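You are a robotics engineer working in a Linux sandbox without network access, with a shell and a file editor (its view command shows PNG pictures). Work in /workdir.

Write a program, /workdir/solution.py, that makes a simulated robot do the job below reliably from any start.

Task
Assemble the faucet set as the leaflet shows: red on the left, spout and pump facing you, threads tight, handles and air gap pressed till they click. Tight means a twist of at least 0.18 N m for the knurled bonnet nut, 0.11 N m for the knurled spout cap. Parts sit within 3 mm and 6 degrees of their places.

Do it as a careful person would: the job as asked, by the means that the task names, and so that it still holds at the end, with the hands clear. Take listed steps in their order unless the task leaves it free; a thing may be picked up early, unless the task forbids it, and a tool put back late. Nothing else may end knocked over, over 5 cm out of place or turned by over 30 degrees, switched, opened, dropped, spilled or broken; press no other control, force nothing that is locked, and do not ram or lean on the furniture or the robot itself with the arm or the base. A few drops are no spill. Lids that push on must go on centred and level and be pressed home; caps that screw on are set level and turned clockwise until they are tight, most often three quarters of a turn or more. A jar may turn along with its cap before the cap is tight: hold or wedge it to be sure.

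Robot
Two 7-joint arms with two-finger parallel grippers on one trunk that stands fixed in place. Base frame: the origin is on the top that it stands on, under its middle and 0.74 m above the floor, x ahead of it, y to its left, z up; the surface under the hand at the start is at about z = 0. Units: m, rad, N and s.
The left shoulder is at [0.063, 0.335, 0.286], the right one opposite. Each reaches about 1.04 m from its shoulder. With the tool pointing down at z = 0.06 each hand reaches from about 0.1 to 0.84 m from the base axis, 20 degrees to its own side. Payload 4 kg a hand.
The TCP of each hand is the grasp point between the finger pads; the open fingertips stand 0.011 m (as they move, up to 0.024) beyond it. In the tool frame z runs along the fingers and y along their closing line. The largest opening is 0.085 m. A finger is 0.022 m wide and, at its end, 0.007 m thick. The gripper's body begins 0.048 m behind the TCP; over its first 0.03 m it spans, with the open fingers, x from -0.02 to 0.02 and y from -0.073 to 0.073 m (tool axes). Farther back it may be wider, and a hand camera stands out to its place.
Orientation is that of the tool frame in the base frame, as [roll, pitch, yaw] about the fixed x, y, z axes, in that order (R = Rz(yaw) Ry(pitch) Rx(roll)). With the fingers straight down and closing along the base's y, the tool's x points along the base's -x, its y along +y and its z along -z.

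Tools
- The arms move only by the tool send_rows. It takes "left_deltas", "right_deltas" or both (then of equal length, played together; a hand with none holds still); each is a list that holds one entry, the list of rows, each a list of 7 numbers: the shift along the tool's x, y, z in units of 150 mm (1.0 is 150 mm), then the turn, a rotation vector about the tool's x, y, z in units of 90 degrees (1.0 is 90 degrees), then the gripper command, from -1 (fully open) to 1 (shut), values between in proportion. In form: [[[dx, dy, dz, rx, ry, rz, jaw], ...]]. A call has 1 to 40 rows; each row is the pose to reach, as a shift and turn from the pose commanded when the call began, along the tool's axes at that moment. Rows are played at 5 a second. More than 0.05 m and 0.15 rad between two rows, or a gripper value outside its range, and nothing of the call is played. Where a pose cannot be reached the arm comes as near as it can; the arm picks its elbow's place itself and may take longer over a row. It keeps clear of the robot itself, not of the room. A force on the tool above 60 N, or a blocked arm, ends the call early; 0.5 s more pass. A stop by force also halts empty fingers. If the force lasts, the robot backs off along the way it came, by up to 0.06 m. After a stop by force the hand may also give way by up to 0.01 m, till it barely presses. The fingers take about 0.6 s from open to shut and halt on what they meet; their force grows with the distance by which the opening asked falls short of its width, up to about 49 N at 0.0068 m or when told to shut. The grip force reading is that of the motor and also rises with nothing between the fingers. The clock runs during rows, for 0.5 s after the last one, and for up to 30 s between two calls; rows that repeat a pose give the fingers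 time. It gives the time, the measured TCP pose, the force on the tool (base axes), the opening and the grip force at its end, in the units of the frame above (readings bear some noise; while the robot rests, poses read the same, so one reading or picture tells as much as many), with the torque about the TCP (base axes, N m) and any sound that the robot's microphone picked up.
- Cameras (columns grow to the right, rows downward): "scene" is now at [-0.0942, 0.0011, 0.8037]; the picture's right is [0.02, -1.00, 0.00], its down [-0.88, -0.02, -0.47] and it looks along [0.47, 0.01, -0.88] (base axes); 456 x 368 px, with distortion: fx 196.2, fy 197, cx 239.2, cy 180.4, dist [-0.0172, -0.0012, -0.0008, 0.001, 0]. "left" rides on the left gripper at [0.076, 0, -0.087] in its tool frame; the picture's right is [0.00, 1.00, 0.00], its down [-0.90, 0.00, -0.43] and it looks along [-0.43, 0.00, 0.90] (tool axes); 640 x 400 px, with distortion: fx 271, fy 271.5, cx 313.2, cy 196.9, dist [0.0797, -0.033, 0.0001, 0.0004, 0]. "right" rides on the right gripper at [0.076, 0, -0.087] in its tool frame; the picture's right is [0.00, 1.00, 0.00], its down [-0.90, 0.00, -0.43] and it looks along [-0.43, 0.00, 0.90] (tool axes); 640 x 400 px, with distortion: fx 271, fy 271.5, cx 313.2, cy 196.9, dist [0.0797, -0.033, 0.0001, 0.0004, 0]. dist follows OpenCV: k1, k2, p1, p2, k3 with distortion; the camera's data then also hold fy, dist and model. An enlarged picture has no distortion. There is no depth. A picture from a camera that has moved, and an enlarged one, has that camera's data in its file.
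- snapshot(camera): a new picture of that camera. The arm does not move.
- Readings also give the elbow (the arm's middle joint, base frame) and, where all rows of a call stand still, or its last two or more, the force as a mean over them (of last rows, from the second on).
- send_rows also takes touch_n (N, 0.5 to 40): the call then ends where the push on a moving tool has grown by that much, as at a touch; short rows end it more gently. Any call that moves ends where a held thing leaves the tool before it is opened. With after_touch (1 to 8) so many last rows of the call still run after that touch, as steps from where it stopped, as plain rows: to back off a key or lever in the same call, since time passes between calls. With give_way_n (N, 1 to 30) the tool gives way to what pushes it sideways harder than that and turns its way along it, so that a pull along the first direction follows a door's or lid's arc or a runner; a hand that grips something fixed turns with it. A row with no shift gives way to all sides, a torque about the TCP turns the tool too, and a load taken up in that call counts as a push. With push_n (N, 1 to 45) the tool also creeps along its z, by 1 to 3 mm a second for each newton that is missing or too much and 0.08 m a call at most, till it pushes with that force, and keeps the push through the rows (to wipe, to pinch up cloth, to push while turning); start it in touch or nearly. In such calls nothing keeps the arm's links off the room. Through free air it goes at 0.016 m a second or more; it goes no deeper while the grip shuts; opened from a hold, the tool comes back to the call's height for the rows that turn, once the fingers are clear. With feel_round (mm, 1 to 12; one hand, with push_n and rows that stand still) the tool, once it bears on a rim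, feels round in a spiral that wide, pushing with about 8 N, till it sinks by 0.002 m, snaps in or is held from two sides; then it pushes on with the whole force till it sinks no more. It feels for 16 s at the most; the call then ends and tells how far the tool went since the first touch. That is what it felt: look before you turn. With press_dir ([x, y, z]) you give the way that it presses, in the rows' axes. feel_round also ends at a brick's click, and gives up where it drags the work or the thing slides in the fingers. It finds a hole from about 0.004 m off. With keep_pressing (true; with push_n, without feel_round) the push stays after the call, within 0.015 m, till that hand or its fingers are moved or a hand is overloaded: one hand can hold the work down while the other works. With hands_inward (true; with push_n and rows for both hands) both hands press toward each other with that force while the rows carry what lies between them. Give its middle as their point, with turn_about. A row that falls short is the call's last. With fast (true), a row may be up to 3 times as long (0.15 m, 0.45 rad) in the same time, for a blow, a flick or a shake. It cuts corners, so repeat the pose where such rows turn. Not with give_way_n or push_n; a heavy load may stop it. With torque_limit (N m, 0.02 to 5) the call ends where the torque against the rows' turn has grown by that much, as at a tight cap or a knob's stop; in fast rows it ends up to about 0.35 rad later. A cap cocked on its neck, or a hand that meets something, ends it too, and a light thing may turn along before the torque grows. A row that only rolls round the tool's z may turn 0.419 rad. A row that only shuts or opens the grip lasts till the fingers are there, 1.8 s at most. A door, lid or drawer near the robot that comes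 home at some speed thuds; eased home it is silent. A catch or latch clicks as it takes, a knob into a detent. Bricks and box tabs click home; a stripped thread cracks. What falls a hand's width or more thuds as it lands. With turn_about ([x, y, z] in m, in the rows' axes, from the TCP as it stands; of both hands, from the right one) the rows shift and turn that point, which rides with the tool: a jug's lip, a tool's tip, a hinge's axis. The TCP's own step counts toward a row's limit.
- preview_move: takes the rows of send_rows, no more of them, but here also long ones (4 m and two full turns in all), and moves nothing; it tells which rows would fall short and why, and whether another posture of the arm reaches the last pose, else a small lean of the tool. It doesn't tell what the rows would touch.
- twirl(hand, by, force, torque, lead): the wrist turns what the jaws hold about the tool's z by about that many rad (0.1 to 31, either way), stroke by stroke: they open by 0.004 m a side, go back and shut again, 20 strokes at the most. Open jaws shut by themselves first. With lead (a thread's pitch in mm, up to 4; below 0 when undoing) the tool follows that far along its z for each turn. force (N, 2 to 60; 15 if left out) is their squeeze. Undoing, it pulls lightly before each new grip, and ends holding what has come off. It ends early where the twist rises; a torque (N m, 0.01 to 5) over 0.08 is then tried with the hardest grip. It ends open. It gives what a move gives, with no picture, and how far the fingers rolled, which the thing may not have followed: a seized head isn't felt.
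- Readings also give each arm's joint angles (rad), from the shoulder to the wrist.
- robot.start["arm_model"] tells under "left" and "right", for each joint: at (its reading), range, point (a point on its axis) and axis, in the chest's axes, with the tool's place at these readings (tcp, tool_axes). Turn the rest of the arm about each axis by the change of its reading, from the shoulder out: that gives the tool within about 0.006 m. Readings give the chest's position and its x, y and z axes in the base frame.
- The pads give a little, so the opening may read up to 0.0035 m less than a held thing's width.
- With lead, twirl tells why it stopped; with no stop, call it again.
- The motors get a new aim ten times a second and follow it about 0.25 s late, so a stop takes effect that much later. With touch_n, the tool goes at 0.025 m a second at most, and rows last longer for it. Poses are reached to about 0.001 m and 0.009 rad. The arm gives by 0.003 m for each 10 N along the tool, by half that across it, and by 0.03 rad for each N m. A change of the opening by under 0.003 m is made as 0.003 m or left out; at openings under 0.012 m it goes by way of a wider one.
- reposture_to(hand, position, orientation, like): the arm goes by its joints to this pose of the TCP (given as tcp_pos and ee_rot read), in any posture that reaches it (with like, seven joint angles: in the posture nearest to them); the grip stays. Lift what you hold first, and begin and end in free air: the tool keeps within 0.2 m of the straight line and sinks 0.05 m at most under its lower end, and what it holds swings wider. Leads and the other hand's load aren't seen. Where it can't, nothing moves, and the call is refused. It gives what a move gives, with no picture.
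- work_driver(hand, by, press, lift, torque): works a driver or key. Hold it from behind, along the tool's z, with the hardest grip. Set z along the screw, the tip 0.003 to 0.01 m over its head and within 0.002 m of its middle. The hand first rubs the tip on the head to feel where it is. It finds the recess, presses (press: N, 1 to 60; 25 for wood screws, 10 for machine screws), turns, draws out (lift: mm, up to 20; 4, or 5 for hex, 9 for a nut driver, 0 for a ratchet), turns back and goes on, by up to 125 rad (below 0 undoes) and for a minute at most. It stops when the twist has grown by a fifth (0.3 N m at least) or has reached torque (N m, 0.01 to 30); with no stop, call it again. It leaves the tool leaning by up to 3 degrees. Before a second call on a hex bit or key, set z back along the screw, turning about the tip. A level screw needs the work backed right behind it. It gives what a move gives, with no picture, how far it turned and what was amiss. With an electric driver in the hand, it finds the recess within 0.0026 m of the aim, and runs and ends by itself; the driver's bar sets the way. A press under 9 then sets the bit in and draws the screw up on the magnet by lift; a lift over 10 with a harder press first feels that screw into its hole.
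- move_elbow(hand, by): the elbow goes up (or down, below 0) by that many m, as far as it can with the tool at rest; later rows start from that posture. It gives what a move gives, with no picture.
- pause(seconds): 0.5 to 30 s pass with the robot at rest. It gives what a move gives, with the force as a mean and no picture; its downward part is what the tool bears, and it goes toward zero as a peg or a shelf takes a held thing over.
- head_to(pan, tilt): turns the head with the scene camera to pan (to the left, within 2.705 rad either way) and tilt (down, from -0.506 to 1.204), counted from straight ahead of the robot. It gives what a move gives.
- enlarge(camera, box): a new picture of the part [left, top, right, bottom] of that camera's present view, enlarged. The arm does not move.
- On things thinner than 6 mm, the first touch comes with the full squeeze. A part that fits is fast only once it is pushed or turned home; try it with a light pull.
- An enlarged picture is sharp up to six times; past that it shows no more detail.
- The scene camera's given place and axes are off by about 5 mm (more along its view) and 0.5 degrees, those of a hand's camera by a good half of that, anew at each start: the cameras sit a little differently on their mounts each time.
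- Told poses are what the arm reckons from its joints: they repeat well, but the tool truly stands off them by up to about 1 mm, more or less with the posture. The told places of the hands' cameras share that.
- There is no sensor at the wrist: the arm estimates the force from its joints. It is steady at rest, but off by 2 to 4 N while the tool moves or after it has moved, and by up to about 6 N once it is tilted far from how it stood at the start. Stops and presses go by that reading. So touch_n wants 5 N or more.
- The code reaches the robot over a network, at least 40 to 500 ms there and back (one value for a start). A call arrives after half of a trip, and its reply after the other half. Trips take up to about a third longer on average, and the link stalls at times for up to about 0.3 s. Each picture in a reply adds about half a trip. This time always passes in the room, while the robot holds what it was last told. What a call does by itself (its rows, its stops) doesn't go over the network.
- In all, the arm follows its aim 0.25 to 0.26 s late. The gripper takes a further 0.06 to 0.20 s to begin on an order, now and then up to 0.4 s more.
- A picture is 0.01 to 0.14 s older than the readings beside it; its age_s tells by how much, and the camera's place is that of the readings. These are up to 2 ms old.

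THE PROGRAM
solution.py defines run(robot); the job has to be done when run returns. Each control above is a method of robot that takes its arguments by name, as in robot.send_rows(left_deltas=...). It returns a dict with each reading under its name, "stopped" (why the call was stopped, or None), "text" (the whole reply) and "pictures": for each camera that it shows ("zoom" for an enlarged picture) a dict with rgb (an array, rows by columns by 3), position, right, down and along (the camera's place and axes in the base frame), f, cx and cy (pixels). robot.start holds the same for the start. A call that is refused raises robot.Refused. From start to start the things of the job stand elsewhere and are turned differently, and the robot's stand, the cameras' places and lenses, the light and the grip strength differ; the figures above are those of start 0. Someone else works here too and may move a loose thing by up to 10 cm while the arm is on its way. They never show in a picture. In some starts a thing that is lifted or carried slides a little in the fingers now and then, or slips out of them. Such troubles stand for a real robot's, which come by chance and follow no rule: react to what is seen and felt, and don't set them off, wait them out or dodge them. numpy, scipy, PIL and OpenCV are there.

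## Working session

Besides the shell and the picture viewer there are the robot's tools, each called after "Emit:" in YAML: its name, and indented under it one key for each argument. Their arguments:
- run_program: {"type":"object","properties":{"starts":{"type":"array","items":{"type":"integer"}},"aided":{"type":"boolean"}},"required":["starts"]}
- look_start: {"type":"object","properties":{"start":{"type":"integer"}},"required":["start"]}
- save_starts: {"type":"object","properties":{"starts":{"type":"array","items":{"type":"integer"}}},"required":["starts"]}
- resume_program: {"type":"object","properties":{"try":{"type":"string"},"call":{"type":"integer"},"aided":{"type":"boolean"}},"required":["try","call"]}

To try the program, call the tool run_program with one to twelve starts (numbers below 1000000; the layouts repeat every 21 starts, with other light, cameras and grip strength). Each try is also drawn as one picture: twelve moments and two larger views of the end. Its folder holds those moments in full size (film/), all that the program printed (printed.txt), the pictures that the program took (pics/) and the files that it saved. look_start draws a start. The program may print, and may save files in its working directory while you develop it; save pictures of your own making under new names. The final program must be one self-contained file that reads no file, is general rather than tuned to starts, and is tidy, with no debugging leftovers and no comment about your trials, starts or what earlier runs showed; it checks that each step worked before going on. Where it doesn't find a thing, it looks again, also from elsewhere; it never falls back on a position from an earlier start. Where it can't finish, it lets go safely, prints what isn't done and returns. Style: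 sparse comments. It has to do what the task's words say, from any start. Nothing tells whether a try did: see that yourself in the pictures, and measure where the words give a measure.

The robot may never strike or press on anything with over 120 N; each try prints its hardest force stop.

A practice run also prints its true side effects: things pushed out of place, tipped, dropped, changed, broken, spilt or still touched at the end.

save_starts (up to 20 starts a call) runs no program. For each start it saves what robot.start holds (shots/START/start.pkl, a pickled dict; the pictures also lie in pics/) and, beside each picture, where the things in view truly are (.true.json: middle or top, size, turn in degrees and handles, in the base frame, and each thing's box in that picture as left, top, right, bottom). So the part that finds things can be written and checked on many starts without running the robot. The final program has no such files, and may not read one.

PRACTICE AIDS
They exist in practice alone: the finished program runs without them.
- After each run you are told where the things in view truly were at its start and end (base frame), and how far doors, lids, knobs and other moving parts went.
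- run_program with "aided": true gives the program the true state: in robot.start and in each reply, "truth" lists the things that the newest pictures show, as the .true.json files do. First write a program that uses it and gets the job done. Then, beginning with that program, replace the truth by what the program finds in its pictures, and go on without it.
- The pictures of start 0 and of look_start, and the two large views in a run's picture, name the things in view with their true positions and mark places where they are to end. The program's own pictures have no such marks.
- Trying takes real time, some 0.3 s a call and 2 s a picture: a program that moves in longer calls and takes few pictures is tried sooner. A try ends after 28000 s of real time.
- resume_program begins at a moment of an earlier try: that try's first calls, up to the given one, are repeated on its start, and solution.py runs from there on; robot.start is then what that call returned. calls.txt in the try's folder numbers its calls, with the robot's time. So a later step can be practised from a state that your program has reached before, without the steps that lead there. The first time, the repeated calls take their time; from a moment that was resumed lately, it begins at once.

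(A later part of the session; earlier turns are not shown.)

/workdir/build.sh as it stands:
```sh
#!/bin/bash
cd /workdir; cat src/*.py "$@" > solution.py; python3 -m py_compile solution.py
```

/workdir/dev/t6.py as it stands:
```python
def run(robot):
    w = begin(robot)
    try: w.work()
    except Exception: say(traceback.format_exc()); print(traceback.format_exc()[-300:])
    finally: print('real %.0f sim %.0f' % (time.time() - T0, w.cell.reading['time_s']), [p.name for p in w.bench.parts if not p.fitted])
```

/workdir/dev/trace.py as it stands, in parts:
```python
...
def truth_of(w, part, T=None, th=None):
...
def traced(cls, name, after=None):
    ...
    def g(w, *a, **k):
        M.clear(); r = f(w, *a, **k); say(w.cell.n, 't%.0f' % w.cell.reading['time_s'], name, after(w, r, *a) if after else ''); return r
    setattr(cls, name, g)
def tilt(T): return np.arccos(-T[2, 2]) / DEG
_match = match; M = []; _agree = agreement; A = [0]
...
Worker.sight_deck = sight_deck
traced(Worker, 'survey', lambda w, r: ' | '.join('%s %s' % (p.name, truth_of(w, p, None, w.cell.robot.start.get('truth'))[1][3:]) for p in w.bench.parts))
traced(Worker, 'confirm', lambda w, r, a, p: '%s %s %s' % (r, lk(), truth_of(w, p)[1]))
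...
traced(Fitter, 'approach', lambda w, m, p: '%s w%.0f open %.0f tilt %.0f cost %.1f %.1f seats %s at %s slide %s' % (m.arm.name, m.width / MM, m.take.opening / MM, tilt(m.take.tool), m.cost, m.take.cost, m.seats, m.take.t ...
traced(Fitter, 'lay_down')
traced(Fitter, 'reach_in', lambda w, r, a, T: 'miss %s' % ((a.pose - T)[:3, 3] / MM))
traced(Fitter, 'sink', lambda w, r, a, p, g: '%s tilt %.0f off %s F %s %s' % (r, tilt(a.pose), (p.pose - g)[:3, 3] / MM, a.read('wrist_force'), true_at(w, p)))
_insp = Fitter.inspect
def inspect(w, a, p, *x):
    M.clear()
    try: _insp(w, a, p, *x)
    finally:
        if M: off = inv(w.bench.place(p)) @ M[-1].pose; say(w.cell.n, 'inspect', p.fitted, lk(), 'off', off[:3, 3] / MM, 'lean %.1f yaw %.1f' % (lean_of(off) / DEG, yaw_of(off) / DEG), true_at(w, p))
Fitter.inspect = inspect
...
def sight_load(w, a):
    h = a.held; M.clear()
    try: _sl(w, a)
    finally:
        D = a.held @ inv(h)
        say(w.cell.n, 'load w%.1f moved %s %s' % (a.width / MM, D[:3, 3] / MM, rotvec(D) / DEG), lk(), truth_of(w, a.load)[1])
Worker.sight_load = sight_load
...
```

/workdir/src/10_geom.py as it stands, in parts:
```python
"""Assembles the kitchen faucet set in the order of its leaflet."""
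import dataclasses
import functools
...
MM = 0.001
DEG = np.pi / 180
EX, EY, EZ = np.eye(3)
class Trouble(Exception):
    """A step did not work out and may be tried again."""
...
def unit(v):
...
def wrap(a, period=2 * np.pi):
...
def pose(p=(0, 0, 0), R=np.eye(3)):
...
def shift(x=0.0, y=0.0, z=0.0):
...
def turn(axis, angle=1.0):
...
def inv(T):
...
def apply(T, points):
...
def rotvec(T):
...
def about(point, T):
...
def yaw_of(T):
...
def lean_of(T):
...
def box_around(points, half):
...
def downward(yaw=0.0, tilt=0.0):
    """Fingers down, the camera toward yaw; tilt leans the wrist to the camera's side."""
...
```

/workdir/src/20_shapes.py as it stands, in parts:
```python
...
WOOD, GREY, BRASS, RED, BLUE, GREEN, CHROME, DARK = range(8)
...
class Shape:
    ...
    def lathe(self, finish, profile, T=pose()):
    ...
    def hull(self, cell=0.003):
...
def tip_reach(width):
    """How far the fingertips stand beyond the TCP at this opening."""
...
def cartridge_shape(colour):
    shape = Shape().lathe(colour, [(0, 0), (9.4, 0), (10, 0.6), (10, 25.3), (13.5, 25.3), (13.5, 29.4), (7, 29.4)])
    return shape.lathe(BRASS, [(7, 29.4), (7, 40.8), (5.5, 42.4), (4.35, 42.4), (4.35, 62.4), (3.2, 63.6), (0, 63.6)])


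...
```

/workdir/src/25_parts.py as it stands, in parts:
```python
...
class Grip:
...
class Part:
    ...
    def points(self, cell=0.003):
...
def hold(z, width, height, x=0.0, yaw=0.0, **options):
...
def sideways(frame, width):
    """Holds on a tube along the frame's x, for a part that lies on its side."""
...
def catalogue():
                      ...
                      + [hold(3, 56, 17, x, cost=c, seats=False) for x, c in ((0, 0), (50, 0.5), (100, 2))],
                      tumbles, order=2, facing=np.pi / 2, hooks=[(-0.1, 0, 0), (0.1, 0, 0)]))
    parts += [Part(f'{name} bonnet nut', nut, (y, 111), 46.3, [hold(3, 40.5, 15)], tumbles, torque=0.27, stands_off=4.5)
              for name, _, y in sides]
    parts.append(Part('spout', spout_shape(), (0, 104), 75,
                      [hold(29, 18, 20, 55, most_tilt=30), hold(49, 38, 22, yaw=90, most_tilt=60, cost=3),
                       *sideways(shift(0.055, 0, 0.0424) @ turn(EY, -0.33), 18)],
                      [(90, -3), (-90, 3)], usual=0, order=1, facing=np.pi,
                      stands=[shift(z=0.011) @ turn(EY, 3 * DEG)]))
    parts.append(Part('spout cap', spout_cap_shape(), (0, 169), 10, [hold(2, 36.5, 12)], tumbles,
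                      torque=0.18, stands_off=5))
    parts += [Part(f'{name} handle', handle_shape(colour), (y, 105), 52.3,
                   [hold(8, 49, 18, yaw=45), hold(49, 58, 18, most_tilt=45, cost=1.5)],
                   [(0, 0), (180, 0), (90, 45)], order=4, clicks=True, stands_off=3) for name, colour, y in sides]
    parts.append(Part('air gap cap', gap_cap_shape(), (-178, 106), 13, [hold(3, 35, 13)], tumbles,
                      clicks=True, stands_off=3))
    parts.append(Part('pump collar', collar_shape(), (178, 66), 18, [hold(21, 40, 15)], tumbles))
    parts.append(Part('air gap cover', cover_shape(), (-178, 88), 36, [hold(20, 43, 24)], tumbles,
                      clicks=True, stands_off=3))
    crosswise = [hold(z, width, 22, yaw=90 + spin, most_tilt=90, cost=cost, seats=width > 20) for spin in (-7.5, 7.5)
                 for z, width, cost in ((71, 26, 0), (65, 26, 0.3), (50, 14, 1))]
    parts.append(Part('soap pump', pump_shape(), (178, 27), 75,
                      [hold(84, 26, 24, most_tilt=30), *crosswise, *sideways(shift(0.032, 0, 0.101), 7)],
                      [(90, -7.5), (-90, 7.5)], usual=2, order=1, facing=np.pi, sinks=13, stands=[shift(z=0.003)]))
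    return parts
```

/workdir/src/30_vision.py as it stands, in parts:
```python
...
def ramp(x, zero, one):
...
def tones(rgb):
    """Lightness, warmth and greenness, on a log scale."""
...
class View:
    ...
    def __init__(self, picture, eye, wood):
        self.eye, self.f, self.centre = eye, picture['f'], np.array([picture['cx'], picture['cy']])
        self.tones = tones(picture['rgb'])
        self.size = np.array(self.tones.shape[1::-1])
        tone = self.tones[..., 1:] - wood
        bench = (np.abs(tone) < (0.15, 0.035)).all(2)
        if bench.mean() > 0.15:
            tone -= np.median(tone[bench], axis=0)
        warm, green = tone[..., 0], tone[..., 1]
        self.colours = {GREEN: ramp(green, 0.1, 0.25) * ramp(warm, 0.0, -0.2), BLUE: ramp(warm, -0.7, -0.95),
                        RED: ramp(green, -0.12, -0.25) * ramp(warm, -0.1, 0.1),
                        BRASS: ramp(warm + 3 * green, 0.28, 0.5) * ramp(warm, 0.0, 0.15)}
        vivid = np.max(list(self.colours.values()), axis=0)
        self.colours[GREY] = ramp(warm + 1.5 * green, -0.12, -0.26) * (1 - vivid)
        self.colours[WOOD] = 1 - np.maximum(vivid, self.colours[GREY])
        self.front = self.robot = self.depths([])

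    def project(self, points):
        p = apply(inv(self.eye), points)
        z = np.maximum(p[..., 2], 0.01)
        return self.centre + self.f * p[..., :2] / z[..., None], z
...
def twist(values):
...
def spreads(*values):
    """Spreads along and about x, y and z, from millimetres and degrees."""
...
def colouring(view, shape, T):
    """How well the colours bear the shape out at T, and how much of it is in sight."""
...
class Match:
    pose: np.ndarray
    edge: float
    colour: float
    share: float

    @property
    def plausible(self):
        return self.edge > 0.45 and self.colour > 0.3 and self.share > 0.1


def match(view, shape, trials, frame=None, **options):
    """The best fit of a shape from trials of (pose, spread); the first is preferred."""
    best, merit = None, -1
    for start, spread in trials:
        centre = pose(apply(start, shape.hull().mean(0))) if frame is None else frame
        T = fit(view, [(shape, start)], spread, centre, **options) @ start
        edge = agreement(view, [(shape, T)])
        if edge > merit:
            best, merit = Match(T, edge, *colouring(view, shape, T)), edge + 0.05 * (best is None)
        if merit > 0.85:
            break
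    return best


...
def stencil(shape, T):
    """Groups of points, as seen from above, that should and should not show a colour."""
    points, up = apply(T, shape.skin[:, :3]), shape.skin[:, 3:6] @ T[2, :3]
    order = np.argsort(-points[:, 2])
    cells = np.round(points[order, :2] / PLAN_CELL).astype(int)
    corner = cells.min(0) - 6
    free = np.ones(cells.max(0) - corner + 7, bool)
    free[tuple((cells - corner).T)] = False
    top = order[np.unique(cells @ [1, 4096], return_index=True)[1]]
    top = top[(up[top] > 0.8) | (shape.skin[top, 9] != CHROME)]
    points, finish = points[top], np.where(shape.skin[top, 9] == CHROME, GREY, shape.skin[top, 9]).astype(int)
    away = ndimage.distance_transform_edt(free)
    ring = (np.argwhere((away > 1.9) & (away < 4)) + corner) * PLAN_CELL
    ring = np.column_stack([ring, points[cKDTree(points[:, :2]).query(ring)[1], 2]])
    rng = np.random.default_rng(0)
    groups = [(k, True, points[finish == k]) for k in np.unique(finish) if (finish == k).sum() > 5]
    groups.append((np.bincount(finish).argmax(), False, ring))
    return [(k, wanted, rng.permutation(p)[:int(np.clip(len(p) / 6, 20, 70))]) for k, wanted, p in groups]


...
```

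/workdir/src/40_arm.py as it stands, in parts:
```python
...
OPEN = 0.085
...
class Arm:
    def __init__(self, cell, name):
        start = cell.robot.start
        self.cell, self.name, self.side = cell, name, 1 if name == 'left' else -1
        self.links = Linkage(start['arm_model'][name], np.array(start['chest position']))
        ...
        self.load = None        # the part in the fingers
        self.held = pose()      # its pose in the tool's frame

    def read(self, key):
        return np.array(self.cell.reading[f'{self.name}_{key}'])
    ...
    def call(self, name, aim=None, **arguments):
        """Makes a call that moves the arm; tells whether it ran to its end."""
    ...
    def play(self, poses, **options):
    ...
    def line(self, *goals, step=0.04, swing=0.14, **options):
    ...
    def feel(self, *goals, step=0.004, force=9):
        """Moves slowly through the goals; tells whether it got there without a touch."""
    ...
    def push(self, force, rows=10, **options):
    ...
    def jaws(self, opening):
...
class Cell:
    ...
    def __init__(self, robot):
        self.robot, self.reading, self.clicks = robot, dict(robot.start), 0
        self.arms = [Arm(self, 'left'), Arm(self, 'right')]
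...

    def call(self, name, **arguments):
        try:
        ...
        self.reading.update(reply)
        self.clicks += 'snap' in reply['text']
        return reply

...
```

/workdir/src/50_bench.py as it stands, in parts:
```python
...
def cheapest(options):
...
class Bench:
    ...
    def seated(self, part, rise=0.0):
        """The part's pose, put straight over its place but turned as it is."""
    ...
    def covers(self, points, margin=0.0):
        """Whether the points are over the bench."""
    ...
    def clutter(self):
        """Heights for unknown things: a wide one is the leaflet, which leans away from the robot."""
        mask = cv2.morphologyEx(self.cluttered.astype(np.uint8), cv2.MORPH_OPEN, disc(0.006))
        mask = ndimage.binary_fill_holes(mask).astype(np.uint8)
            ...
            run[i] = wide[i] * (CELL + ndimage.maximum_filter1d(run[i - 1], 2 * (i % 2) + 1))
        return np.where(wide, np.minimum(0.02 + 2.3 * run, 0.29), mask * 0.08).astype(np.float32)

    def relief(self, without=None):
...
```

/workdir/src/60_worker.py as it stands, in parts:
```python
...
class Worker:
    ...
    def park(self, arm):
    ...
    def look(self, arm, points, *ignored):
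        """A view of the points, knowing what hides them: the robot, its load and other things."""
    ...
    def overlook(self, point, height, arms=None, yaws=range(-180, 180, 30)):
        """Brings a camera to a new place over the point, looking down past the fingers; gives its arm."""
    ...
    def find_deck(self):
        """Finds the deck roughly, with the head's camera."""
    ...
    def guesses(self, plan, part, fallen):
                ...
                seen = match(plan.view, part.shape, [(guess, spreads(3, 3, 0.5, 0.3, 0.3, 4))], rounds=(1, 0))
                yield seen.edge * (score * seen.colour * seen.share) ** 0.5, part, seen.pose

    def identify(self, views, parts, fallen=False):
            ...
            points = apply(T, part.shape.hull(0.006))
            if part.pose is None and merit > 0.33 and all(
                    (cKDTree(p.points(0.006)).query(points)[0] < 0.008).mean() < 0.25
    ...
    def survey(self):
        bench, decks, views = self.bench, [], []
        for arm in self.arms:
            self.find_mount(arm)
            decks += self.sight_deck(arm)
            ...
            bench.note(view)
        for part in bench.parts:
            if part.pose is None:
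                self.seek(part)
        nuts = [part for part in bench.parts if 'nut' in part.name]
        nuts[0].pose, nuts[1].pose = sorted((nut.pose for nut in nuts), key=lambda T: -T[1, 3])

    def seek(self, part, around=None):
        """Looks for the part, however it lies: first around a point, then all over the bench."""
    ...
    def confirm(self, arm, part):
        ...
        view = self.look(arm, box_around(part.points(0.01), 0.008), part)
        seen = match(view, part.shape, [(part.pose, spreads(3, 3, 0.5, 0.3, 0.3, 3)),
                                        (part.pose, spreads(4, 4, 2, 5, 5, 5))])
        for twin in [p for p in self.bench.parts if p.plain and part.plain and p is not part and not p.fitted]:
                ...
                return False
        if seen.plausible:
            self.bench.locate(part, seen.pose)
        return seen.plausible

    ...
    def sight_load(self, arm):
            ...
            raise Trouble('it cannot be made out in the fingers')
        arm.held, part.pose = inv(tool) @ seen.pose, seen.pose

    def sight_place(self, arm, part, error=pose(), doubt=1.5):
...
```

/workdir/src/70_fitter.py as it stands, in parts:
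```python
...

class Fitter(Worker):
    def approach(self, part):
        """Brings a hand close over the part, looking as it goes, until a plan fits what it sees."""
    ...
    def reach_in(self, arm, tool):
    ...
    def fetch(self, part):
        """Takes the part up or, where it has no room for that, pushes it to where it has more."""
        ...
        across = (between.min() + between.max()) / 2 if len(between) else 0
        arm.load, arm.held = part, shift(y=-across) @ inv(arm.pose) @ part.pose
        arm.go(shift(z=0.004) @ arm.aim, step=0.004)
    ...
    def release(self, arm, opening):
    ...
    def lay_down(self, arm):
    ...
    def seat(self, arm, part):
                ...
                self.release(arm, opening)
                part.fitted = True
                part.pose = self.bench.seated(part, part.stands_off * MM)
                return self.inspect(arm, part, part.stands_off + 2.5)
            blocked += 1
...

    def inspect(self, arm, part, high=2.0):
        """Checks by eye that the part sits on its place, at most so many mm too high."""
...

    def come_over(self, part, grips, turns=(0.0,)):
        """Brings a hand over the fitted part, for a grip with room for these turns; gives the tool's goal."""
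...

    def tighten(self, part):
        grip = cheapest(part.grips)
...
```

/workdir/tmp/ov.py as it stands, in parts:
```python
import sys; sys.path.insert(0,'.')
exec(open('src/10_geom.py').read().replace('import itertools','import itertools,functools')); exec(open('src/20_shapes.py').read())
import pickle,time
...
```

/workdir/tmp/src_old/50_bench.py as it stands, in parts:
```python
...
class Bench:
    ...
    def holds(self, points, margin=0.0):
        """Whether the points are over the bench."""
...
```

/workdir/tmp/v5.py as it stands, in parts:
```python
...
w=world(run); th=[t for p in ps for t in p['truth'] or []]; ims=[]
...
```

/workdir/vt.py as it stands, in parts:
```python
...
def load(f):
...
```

```bash
cd /workdir && cat > tmp/e1.py <<'E'
import re
def sub(f,a,b,n=1):
    s=open('src/'+f).read(); assert s.count(a)>=1,(f,a); assert n!=1 or s.count(a)==1,(f,a,s.count(a)); open('src/'+f,'w').write(s.replace(a,b))
E
cat > tmp/e2.py <<'E'
exec(open('tmp/e1.py').read())
sub('30_vision.py',"""        self.colours[WOOD] = 1 - np.maximum(vivid, self.colours[GREY])
""","""        self.colours[WOOD] = 1 - np.maximum(vivid, self.colours[GREY])
        # Glare washes brass out to the hue of the bench, but leaves it lighter.
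        around = ndimage.median_filter(self.tones[::16, ::16, 0], 13, mode='reflect')
        glare = ramp(self.tones[..., 0] - cv2.resize(around, tuple(self.size)), 0.14, 0.26)
        self.colours[BRASS] = np.maximum(self.colours[BRASS], glare * ramp(warm + 3 * green, -0.05, 0.1))
""")
sub('30_vision.py',"self.edge > 0.45 and self.colour > 0.3","self.edge > 0.6 and self.colour > 0.25")
sub('60_worker.py',"""                yield seen.edge * (score * seen.colour * seen.share) ** 0.5, part, seen.pose
""","""                if seen.plausible:
                    yield seen.edge * (score * seen.colour * seen.share) ** 0.3, part, seen.pose
""")
sub('60_worker.py',"merit > 0.33","merit > 0.4")
sub('25_parts.py',"stands=[shift(z=0.011)","stands=[shift(z=0.012)")
sub('25_parts.py',"""[hold(84, 26, 24, most_tilt=30), *crosswise, *sideways(shift(0.032, 0, 0.101), 7)],""",
"""[hold(84, 26, 24, most_tilt=30), hold(95, 7, 9, 38, most_tilt=30, cost=5), *crosswise,
                       *sideways(shift(0.032, 0, 0.101), 7)],""")
sub('50_bench.py',"""        \"\"\"Heights for unknown things: a wide one is the leaflet, which leans away from the robot.\"\"\"
""","""        \"\"\"Heights for unknown things: those that hide the far edge are tall, and a wide one is the leaning leaflet.\"\"\"
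""")
sub('50_bench.py',"""        return np.where(wide, np.minimum(0.02 + 2.3 * run, 0.29), mask * 0.08).astype(np.float32)
""","""        tall = np.isin(labels, labels[(mask > 0) & ~self.covers(self.grid + EX * 0.02)])
        return np.select([wide, tall], [np.minimum(0.02 + 2.3 * run, 0.29), 0.29], mask * 0.08).astype(np.float32)
""")
sub('60_worker.py',"""        for part in bench.parts:
            if part.pose is None:
                self.seek(part)
        nuts = [part for part in bench.parts if 'nut' in part.name]
        nuts[0].pose, nuts[1].pose = sorted((nut.pose for nut in nuts), key=lambda T: -T[1, 3])
""","")
sub('60_worker.py',"[(part.pose, spreads(3, 3, 0.5, 0.3, 0.3, 3)),\n                                        (part.pose, spreads(4, 4, 2, 5, 5, 5))]","[(part.pose, spreads(3, 3, 0.3, 0.3, 0.3, 3)),\n                                        (part.pose, spreads(4, 4, 2, 5, 5, 5))]")
sub('60_worker.py',"""        arm.held, part.pose = inv(tool) @ seen.pose, seen.pose
""","""        # Its distance is judged poorly: a change along the line of sight alone is the camera's error.
        middle, held = points.mean(0), inv(tool) @ seen.pose
        ray, moved = unit(middle - arm.camera[:3, 3]), apply(held @ inv(arm.held), middle) - middle
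        if np.linalg.norm(np.cross(moved, ray)) < (0.0015 if arm.misjudged is None else 0.0007):
            arm.misjudged = moved @ ray
        arm.held = pose(-ray * (arm.misjudged or 0)) @ held
        part.pose = tool @ arm.held
""")
sub('40_arm.py',"""        self.held = pose()      # its pose in the tool's frame
""","""        self.held = pose()      # its pose in the tool's frame
        self.misjudged = None   # how much too far the camera takes it to be
""")
sub('70_fitter.py',"arm.load, arm.held = part, shift(y=-across) @ inv(arm.pose) @ part.pose","arm.load, arm.held, arm.misjudged = part, shift(y=-across) @ inv(arm.pose) @ part.pose, None")
s=open('src/70_fitter.py').read()
i=s.index("    def inspect(self"); j=s.index("    def come_over(")
s=s[:i]+'''    def inspect(self, arm, part, high=0.0):
        """Tells whether the part is seen to sit on its place, at most so many mm too high."""
        place = self.bench.place(part)
        for again in (False, True):
            if again:
                arm = self.overlook(part.middle, 0.24)
            view = self.look(arm, box_around(part.points(0.01), 0.008), part)
            frame = pose(place[:3, 3] + EZ * (part.middle - place[:3, 3]))
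            trials = [(part.pose, spreads(1.5, 1.5, 1.5, 0.7, 0.7, 3)), (part.pose, spreads(4, 4, 4, 5, 5, 8))]
            trials += [(shift(z=rise) @ part.pose, spreads(4, 4, 4, 6, 6, 10)) for rise in (0.008, 0.016)]
            seen = match(view, part.shape, trials, frame)
            off = inv(place) @ seen.pose
            if seen.plausible and np.less([np.hypot(*off[:2, 3]), off[2, 3], lean_of(off)],
                                          [0.006, (high + 3) * MM, 4 * DEG]).all():
                part.pose = seen.pose
                part.pose = self.bench.seated(part, high * MM)
                return True
        if seen.plausible:
            part.pose = seen.pose
        return False

    def check(self, arm, part, high=0.0):
        part.fitted = self.inspect(arm, part, high)
        if not part.fitted:
            raise Trouble('it does not sit right')

'''+s[j:]
i=s.index("    def tighten(self")
s=s[:i]+'''    def twist(self, part, by):
        """Screws the part down or, below 0, up; tells whether it got tight and how far the fingers rolled."""
        grip = cheapest(part.grips)
        grip = dataclasses.replace(grip, tool=shift(z=0.002) @ grip.tool)
        arm, _, tool = self.come_over(part, [grip], (0, 1.0, -1.0))
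        self.reach_in(arm, tool)
        rolled = 0
        for _ in range(4 if by > 0 else 1):
            arm.call('twirl', hand=arm.name, by=by, force=20, torque=part.torque * (1 if by > 0 else 3),
                     lead=np.sign(by) * PITCH)
            rolled += abs(self.cell.reading.get('fingers rolled', 0))
            if tight := 'rose to the torque' in self.cell.reading['text']:
                break
        self.release(arm, grip.width + 0.012)
        return tight, rolled

    def tighten(self, part):
        tight, rolled = self.twist(part, 30)
        part.pose = self.bench.seated(part)
        if not tight:
            self.check(self.active, part, part.stands_off)
            raise Trouble('it does not get tight')
        if rolled < 10 and not self.inspect(self.active, part):
            self.twist(part, -22)
            part.fitted = False
            raise Trouble('it jammed on its thread')

    def press(self, part):
        tips = Grip(shift(z=part.shape.hull()[:, 2].max()) @ downward() @ shift(z=-tip_reach(0)), 0, 0, True)
        arm, _, tool = self.come_over(part, [tips])
        arm.feel(shift(z=-0.01) @ tool, step=0.003, force=7)
        for force in (30, 45):
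            if not self.clicked:
                arm.push(force)
        if not self.clicked:
            arm.line(shift(z=-0.018) @ arm.aim, step=0.001)
        arm.aim = arm.pose
        arm.line(shift(z=0.045) @ arm.aim, step=0.015)
        arm.jaws(OPEN)
        part.pose = self.bench.seated(part)
        if not self.clicked:
            self.check(arm, part, part.stands_off)
            raise Trouble('it did not click')

    def face(self, part):
        """Swivels the part until it stands as in the leaflet; tells whether that was needed."""
        for turned in range(4):
            angle = wrap(yaw_of(self.bench.place(part)) - yaw_of(part.pose), 2 * np.pi / part.order)
            if abs(angle) < 3 * DEG:
                return turned > 0
            arm, error, tool = self.come_over(part, [grip for grip in part.grips if grip.seats], np.linspace(0, angle, 4))
            self.reach_in(arm, tool)
            width, swivel = arm.jaws(0), about(apply(error, part.pose[:3, 3]), turn(EZ, angle / 20))
            arm.play([np.linalg.matrix_power(swivel, i + 1) @ tool for i in range(20)], touch_n=15)
            part.pose = arm.pose @ inv(tool) @ part.pose
            self.release(arm, width + 0.01)
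            part.pose = self.bench.seated(part, part.stands_off * MM)
            self.check(arm, part, part.stands_off)
        raise Trouble('it does not turn as the leaflet shows')

    def install(self, part):
        for _ in range(5):
            if part.fitted:
                break
            move = self.fetch(part)
            self.cell.clicked = False
            if move.seats:
                self.seat(move.arm, part)
            elif move.width:
                self.lay_down(move.arm)
        if not part.fitted:
            raise Trouble('it cannot be taken in a way that fits')
        if part.order in (1, 4) and not self.cell.clicked:
            self.face(part)
        if part.torque:
            self.tighten(part)
        if part.clicks and not self.cell.clicked:
            self.press(part)

    def review(self):
        """Looks the finished faucet over and turns back what has swung aside."""
        named = {part.name: part for part in self.bench.parts}
        for part in (named['spout'], named['soap pump']):
            if not self.inspect(self.overlook(part.middle, 0.24), part):
                raise Trouble(f'the {part.name} is not seen in its place')
            if self.face(part) and part is named['spout']:
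                self.tighten(named['spout cap'])

    def let_go(self):
        """Frees the hand at work, laying down what it holds."""
        arm = self.active
        if arm is None:
            return
        part = arm.load
        if part and arm.width > 0.003:
            self.lay_down(arm)
            return
        arm.load = None
        self.release(arm, min(arm.width + 0.01, OPEN))
        if part:
            self.seek(part, (arm.pose @ arm.held)[:3, 3])

    def persist(self, name, step, *arguments):
        """Tries a step until it has worked, clearing up after each failure."""
        for attempt in range(6):
            try:
                if attempt:
                    self.let_go()
                step(*arguments)
                self.done.append(name)
                return
            except Trouble as trouble:
                print(f'{name}: {trouble}')
                self.bench.misses += [self.aimed] * (self.aimed is not None)
                self.aimed = None
        raise Trouble(f'gave up on the {name}')

    def clear_hands(self):
        for arm in sorted(self.arms, key=lambda arm: arm is not self.active):
            self.park(arm)

    def work(self):
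        steps = [('survey', self.survey), *[(part.name, self.install, part) for part in self.bench.parts],
                 ('last look', self.review)]
        try:
            self.persist('start', self.clear_hands)
            for step in steps:
                self.persist(*step)
        except Trouble as trouble:
            print(f'Not done, since it {trouble}:', ', '.join(name for name, *_ in steps if name not in self.done))
            with contextlib.suppress(Trouble):
                self.let_go()
        with contextlib.suppress(Trouble):
            self.persist('end', self.clear_hands)


def run(robot):
    Fitter(robot).work()
'''
s=s.replace("self.clicked","self.cell.clicked")
s=s.replace("""                part.fitted = True
                part.pose = self.bench.seated(part, part.stands_off * MM)
                return self.inspect(arm, part, part.stands_off + 2.5)""","""                part.pose = self.bench.seated(part, part.stands_off * MM)
                return self.check(arm, part, part.stands_off)""")
s=s.replace("""class Fitter(Worker):
""","""PITCH = 1.5


class Fitter(Worker):
    def __init__(self, robot):
        super().__init__(robot)
        self.done = []
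        self.aimed = None       # the arm and tool pose of the present attempt

""")
open('src/70_fitter.py','w').write(s)
sub('40_arm.py',"self.robot, self.reading, self.clicks = robot, dict(robot.start), 0","self.robot, self.reading, self.clicked = robot, dict(robot.start), False")
sub('40_arm.py',"self.clicks += 'snap' in reply['text']","self.clicked |= 'snap' in reply['text']")
sub('60_worker.py',"""        bench, decks, views = self.bench, [], []
""","""        bench, decks, views = self.bench, [], []
        self.find_deck()
""")
sub('10_geom.py',"import dataclasses","import contextlib\nimport dataclasses")
E
python3 tmp/e2.py && grep -n "clicks" src/* && grep -n "twist" src/*; grep -h -m3 -B2 -A8 twirl runs/011_start1/calls.txt | cut -c1-200 | head -20
```

```text
src/25_parts.py:45:    clicks: bool = False
src/25_parts.py:131:                   [(0, 0), (180, 0), (90, 45)], order=4, clicks=True, stands_off=3) for name, colour, y in sides]
src/25_parts.py:133:                      clicks=True, stands_off=3))
src/25_parts.py:136:                      clicks=True, stands_off=3))
src/70_fitter.py:277:        if part.clicks and not self.cell.clicked:
src/30_vision.py:128:def twist(values):
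src/30_vision.py:193:        return frame @ twist(values) @ inv(frame)
src/70_fitter.py:201:    def twist(self, part, by):
src/70_fitter.py:218:        tight, rolled = self.twist(part, 30)
src/70_fitter.py:224:            self.twist(part, -22)
201 465.7 s send_rows
202 468.6 s send_rows
203 535.0 s twirl
204 561.0 s twirl
205 562.3 s send_rows
206 563.8 s send_rows
207 564.2 s enlarge
208 566.3 s send_rows
209 571.0 s send_rows
210 571.4 s enlarge
211 572.1 s enlarge
212 574.0 s send_rows
--
239 622.0 s send_rows
240 625.0 s send_rows
241 691.9 s twirl
242 716.0 s twirl
243 717.3 s send_rows
244 718.8 s send_rows
245 719.2 s enlarge
```

```bash
cd /workdir && cat > tmp/e2.py <<'E'
exec(open('tmp/e1.py').read())
sub('70_fitter.py',"if part.order in (1, 4) and not self.cell.clicked:","if part.order == 1 or part.order == 4 and not self.cell.clicked:")
sub('70_fitter.py',"""            seen = match(view, part.shape, trials, frame)
            off =""","""            trials += [(part.pose @ turn(EZ, yaw * DEG), spreads(2, 2, 2, 1, 1, 10)) for yaw in (20, -20, 40, -40) if part.order]
            seen = match(view, part.shape, trials, frame)
            off =""")
sub('70_fitter.py',"self.twist(","self.screw(",2)
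sub('70_fitter.py',"def twist(","def screw(")
s=open('dev/trace.py').read()
s=s.replace("""    M.clear()
    try: _insp(w, a, p, *x)
""","""    M.clear(); r = None
    try: r = _insp(w, a, p, *x); return r
""").replace("'inspect', p.fitted,","'inspect', r,")
s=s.replace("traced(Fitter, 'lay_down')","traced(Fitter, 'lay_down')\ntraced(Fitter, 'screw', lambda w, r, *a: r)\ntraced(Fitter, 'review')")
s=s.replace("""'load w%.1f moved %s %s' % (a.width / MM, D[:3, 3] / MM, rotvec(D) / DEG)""","""'load w%.1f moved %s %s b%.1f' % (a.width / MM, (apply(D, c) - c) / MM, rotvec(D) / DEG, (a.misjudged or 0) / MM)""").replace("D = a.held @ inv(h)\n","D = a.held @ inv(h); c = apply(h, a.load.shape.hull().mean(0))\n")
s=s.replace("""' | '.join('%s %s' % (p.name, truth_of(w, p, None, w.cell.robot.start.get('truth'))[1][3:]) for p in w.bench.parts)""","""' | '.join('%s %s' % (p.name, truth_of(w, p, None, w.cell.robot.start.get('truth'))[1][3:] if p.pose is not None else 'MISSING') for p in w.bench.parts)""")
open('dev/trace.py','w').write(s)
E
python3 tmp/e2.py && ./build.sh dev/truth.py dev/trace.py dev/t6.py && OMP_NUM_THREADS=1 python3 tmp/v7.py 011_start1 011_start16 && OMP_NUM_THREADS=1 python3 tmp/v5.py 011_start16 'hot bonnet nut' && OMP_NUM_THREADS=1 python3 tmp/p1.py 1 3 0
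```

```text
011_start1 22s ['hot handle']
011_start16 22s []
0 hot bonnet nut d 1 score 0.95 edge 0.92 col 0.95 share 1.00 merit 0.87
0 hot bonnet nut d 15 score 0.35 edge 0.33 col 0.46 share 1.00 merit 0.13
1 hot bonnet nut d 1 score 0.92 edge 0.90 col 0.94 share 1.00 merit 0.84
1 hot bonnet nut d 27 score 0.36 edge 0.39 col 0.45 share 0.55 merit 0.12
1 hot bonnet nut d 27 score 0.31 edge 0.42 col 0.66 share 0.42 merit 0.12
2 hot bonnet nut d 1 score 0.88 edge 0.87 col 0.93 share 1.00 merit 0.79
2 hot bonnet nut d 27 score 0.34 edge 0.28 col 0.32 share 1.00 merit 0.09
3 hot bonnet nut d 1 score 0.87 edge 0.86 col 0.93 share 0.93 merit 0.75
3 hot bonnet nut d 117 score 0.39 edge 0.41 col 0.32 share 1.00 merit 0.14
3 hot bonnet nut d 25 score 0.37 edge 0.42 col 0.67 share 0.37 merit 0.13
6 hot bonnet nut d 3 score 0.78 edge 0.88 col 0.70 share 1.00 merit 0.65
6 hot bonnet nut d 27 score 0.33 edge 0.22 col 0.24 share 1.00 merit 0.06
7 hot bonnet nut d 3 score 0.80 edge 0.93 col 0.72 share 1.00 merit 0.71
7 hot bonnet nut d 478 score 0.58 edge 0.38 col 0.72 share 1.00 merit 0.25
7 hot bonnet nut d 540 score 0.53 edge 0.56 col 0.94 share 0.99 merit 0.40
1 6s 
3 4s pump collar ?
0 5s hot handle l30 w58 c8.4 S slide[0. 0.] 0s | soap pump l8 w7 c10.4 lay slide[0. 0.] 1s
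```

```bash
cd /workdir && (OMP_NUM_THREADS=1 python3 tmp/v5.py 011_start1 'hot handle' 'cold handle' 'cold cartridge' & OMP_NUM_THREADS=1 python3 tmp/p1.py $(seq 0 20) > tmp/p1.txt; wait; cat tmp/p1.txt)
```

```text
0 hot handle d 2 score 0.96 edge 0.54 col 0.98 share 1.00 merit 0.52
0 hot handle d 146 score 0.36 edge 0.27 col 0.00 share 0.62 merit 0.00
0 hot handle d 366 score 0.34 edge 0.31 col 0.00 share 0.84 merit 0.00
0 cold handle d 5 score 0.60 edge 0.60 col 0.80 share 0.81 merit 0.37
0 cold handle d 314 score 0.34 edge 0.31 col 0.00 share 0.84 merit 0.00
1 hot handle d 1 score 0.96 edge 0.55 col 0.97 share 1.00 merit 0.53
1 hot handle d 146 score 0.38 edge 0.24 col 0.00 share 0.78 merit 0.00
1 hot handle d 372 score 0.32 edge 0.32 col 0.19 share 0.57 merit 0.06
1 cold handle d 311 score 0.32 edge 0.32 col 0.19 share 0.57 merit 0.06
1 cold handle d 374 score 0.30 edge 0.32 col 0.48 share 0.51 merit 0.09
1 cold handle d 382 score 0.30 edge 0.27 col 0.49 share 0.49 merit 0.07
2 hot handle d 404 score 0.31 edge 0.22 col 0.15 share 0.42 merit 0.03
2 hot handle d 410 score 0.30 edge 0.27 col 0.47 share 0.46 merit 0.07
2 hot handle d 309 score 0.30 edge 0.12 col 0.00 share 0.69 merit 0.00
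2 cold handle d 514 score 0.31 edge 0.22 col 0.15 share 0.42 merit 0.03
2 cold handle d 536 score 0.30 edge 0.27 col 0.47 share 0.46 merit 0.07
2 cold handle d 405 score 0.30 edge 0.12 col 0.00 share 0.69 merit 0.00
4 hot handle d 679 score 0.31 edge 0.12 col 0.21 share 0.80 merit 0.03
4 hot handle d 673 score 0.31 edge 0.11 col 0.29 share 0.81 merit 0.03
4 hot handle d 522 score 0.30 edge 0.36 col 0.94 share 0.46 merit 0.13
4 cold handle d 2 score 0.95 edge 0.72 col 0.94 share 1.00 merit 0.68
4 cold handle d 214 score 0.37 edge 0.36 col 0.24 share 0.76 merit 0.10
4 cold handle d 519 score 0.31 edge 0.12 col 0.21 share 0.80 merit 0.03
4 cold cartridge d 2 score 0.31 edge 0.82 col 0.37 share 1.00 merit 0.28
5 cold handle d 2 score 0.92 edge 0.74 col 0.96 share 1.00 merit 0.70
5 cold handle d 213 score 0.38 edge 0.38 col 0.31 share 0.74 merit 0.11
5 cold cartridge d 2 score 0.31 edge 0.80 col 0.32 share 1.00 merit 0.25
6 hot handle d 675 score 0.31 edge 0.36 col 0.40 share 0.40 merit 0.08
6 hot handle d 698 score 0.31 edge 0.23 col 0.20 share 0.54 merit 0.04
6 cold handle d 454 score 0.31 edge 0.36 col 0.40 share 0.40 merit 0.08
6 cold handle d 476 score 0.31 edge 0.23 col 0.20 share 0.54 merit 0.04
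7 hot handle d 872 score 0.32 edge 0.16 col 0.00 share 0.79 merit 0.00
7 hot handle d 871 score 0.32 edge 0.24 col 0.00 share 0.85 merit 0.00
7 hot handle d 803 score 0.30 edge 0.26 col 0.33 share 0.81 merit 0.07
7 cold handle d 230 score 0.36 edge 0.29 col 0.33 share 0.63 merit 0.08
7 cold handle d 631 score 0.32 edge 0.16 col 0.00 share 0.79 merit 0.00
7 cold handle d 631 score 0.32 edge 0.24 col 0.00 share 0.85 merit 0.00
0 6s hot handle l30 w58 c8.4 S slide[0. 0.] 1s | soap pump l8 w7 c10.4 lay slide[0. 0.] 1s
1 5s 
2 6s soap pump r30 w0 c2.8 lay slide[37. 37.] 2s | soap pump l15 w26 c5.0 S slide[0. 0.] 0s
3 4s pump collar ?
4 5s 
5 4s cold cartridge ? | soap pump l15 w26 c5.9 S slide[0. 0.] 0s
6 7s deck plate r0 w0 c-9.0 lay slide[75.  0.] 2s | deck plate r0 w56 c0.9 S slide[0. 0.] 0s | soap pump l45 w26 c12.5 S slide[0. 0.] 0s
7 4s deck plate l15 w56 c6.0 lay slide[0. 0.] 0s
8 5s deck plate l30 w56 c0.8 lay slide[0. 0.] 0s
9 5s 
10 4s deck plate l0 w56 c0.9 S slide[-35.   0.] 0s
11 4s 
12 4s 
13 5s 
14 9s air gap cap l45 w0 c-0.1 lay slide[ 24. -24.] 4s | air gap cap r15 w35 c9.2 S slide[0. 0.] 1s | soap pump l15 w26 c7.4 S slide[0. 0.] 0s
15 5s soap pump l8 w7 c10.8 lay slide[0. 0.] 1s
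16 6s spout cap l15 w0 c-1.3 lay slide[ -0. -81.] 2s | spout cap r15 w36 c0.4 S slide[0. 0.] 0s | soap pump l15 w26 c5.7 S slide[0. 0.] 0s
17 5s deck plate l0 w56 c1.4 S slide[-30.   0.] 0s | soap pump l15 w26 c5.9 S slide[0. 0.] 0s
18 5s soap pump l0 w26 c7.7 S slide[0. 0.] 0s
19 5s cold bonnet nut ?
20 6s soap pump l15 w26 c5.7 S slide[0. 0.] 0s
```

```bash
cd /workdir && cat > tmp/e2.py <<'E'
exec(open('tmp/e1.py').read())
sub('30_vision.py',"""    share: float

    @property
    def plausible(self):
        return self.edge > 0.6 and self.colour > 0.25 and self.share > 0.1
""","""    share: float
    mirrors: bool

    @property
    def plausible(self):
        return self.edge > (0.45 if self.mirrors else 0.62) and self.colour > 0.25 and self.share > 0.1
""")
sub('30_vision.py',"best, merit = Match(T, edge, *colouring(view, shape, T)), edge + 0.05 * (best is None)","""merit = edge + 0.05 * (best is None)
            best = Match(T, edge, *colouring(view, shape, T), CHROME in shape.skin[:, 9])""")
E
python3 tmp/e2.py && ./build.sh dev/truth.py dev/trace.py dev/t6.py && OMP_NUM_THREADS=1 python3 tmp/v7.py 011_start1 011_start16
```

```text
011_start1 23s []
011_start16 22s ['air gap cap']
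```

```bash
cd /workdir && OMP_NUM_THREADS=1 python3 tmp/v5.py 011_start16 'air gap cap'
```

```text
2 air gap cap d 2 score 0.89 edge 0.58 col 0.99 share 1.00 merit 0.54
3 air gap cap d 2 score 0.87 edge 0.60 col 0.99 share 1.00 merit 0.56
5 air gap cap d 718 score 0.45 edge 0.42 col 0.34 share 1.00 merit 0.17
```

```bash
cd /workdir && sed -i 's/DARK/ANY/g' src/*.py && cat > tmp/e2.py <<'E'
exec(open('tmp/e1.py').read())
sub('30_vision.py',"    mirrors: bool\n","    brass: bool     # its colour says little, so its edges have to say more\n")
sub('30_vision.py',"(0.45 if self.mirrors else 0.62)","(0.65 if self.brass else 0.45)")
sub('30_vision.py',"CHROME in shape.skin[:, 9])","BRASS in shape.skin[:, 9])")
sub('30_vision.py',"for k in np.unique(finish) if (finish == k).sum() > 5]","for k in np.unique(finish) if k != ANY and (finish == k).sum() > 5]")
sub('30_vision.py',"np.bincount(finish).argmax()","np.bincount(finish)[:ANY].argmax()")
sub('20_shapes.py',"return shape.lathe(BRASS, [(7, 29.4)","return shape.lathe(ANY, [(7, 29.4)")
sub('60_worker.py',"merit > 0.4","merit > 0.38")
E
python3 tmp/e2.py && ./build.sh dev/truth.py dev/trace.py dev/t6.py && OMP_NUM_THREADS=1 python3 tmp/v7.py 011_start1 011_start16;  OMP_NUM_THREADS=1 python3 tmp/v5.py 011_start1 'hot cartridge' 'cold cartridge'
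```

```text
011_start1 20s []
011_start16 17s []
0 hot cartridge d 3 score 0.38 edge 0.88 col 0.98 share 0.19 merit 0.23
0 hot cartridge d 167 score 0.35 edge 0.48 col 0.00 share 1.00 merit 0.00
0 hot cartridge d 21 score 0.35 edge 0.28 col 0.07 share 0.90 merit 0.04
0 cold cartridge d 226 score 0.36 edge 0.62 col 0.41 share 0.36 merit 0.14
1 hot cartridge d 3 score 0.43 edge 0.84 col 0.98 share 0.35 merit 0.33
1 hot cartridge d 168 score 0.33 edge 0.41 col 0.07 share 1.00 merit 0.06
1 hot cartridge d 173 score 0.33 edge 0.46 col 0.21 share 1.00 merit 0.12
2 hot cartridge d 4 score 0.65 edge 0.88 col 0.90 share 1.00 merit 0.68
2 hot cartridge d 16 score 0.30 edge 0.34 col 0.13 share 1.00 merit 0.07
3 hot cartridge d 4 score 0.70 edge 0.90 col 0.88 share 1.00 merit 0.71
3 hot cartridge d 12 score 0.30 edge 0.42 col 0.15 share 1.00 merit 0.09
4 cold cartridge d 2 score 0.37 edge 0.82 col 0.50 share 1.00 merit 0.35
4 cold cartridge d 231 score 0.33 edge 0.48 col 0.06 share 1.00 merit 0.06
5 cold cartridge d 2 score 0.42 edge 0.78 col 0.56 share 1.00 merit 0.38
5 cold cartridge d 231 score 0.33 edge 0.49 col 0.08 share 1.00 merit 0.08
5 cold cartridge d 235 score 0.33 edge 0.42 col 0.00 share 1.00 merit 0.01
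7 cold cartridge d 8 score 0.33 edge 0.29 col 0.39 share 0.23 merit 0.05
```

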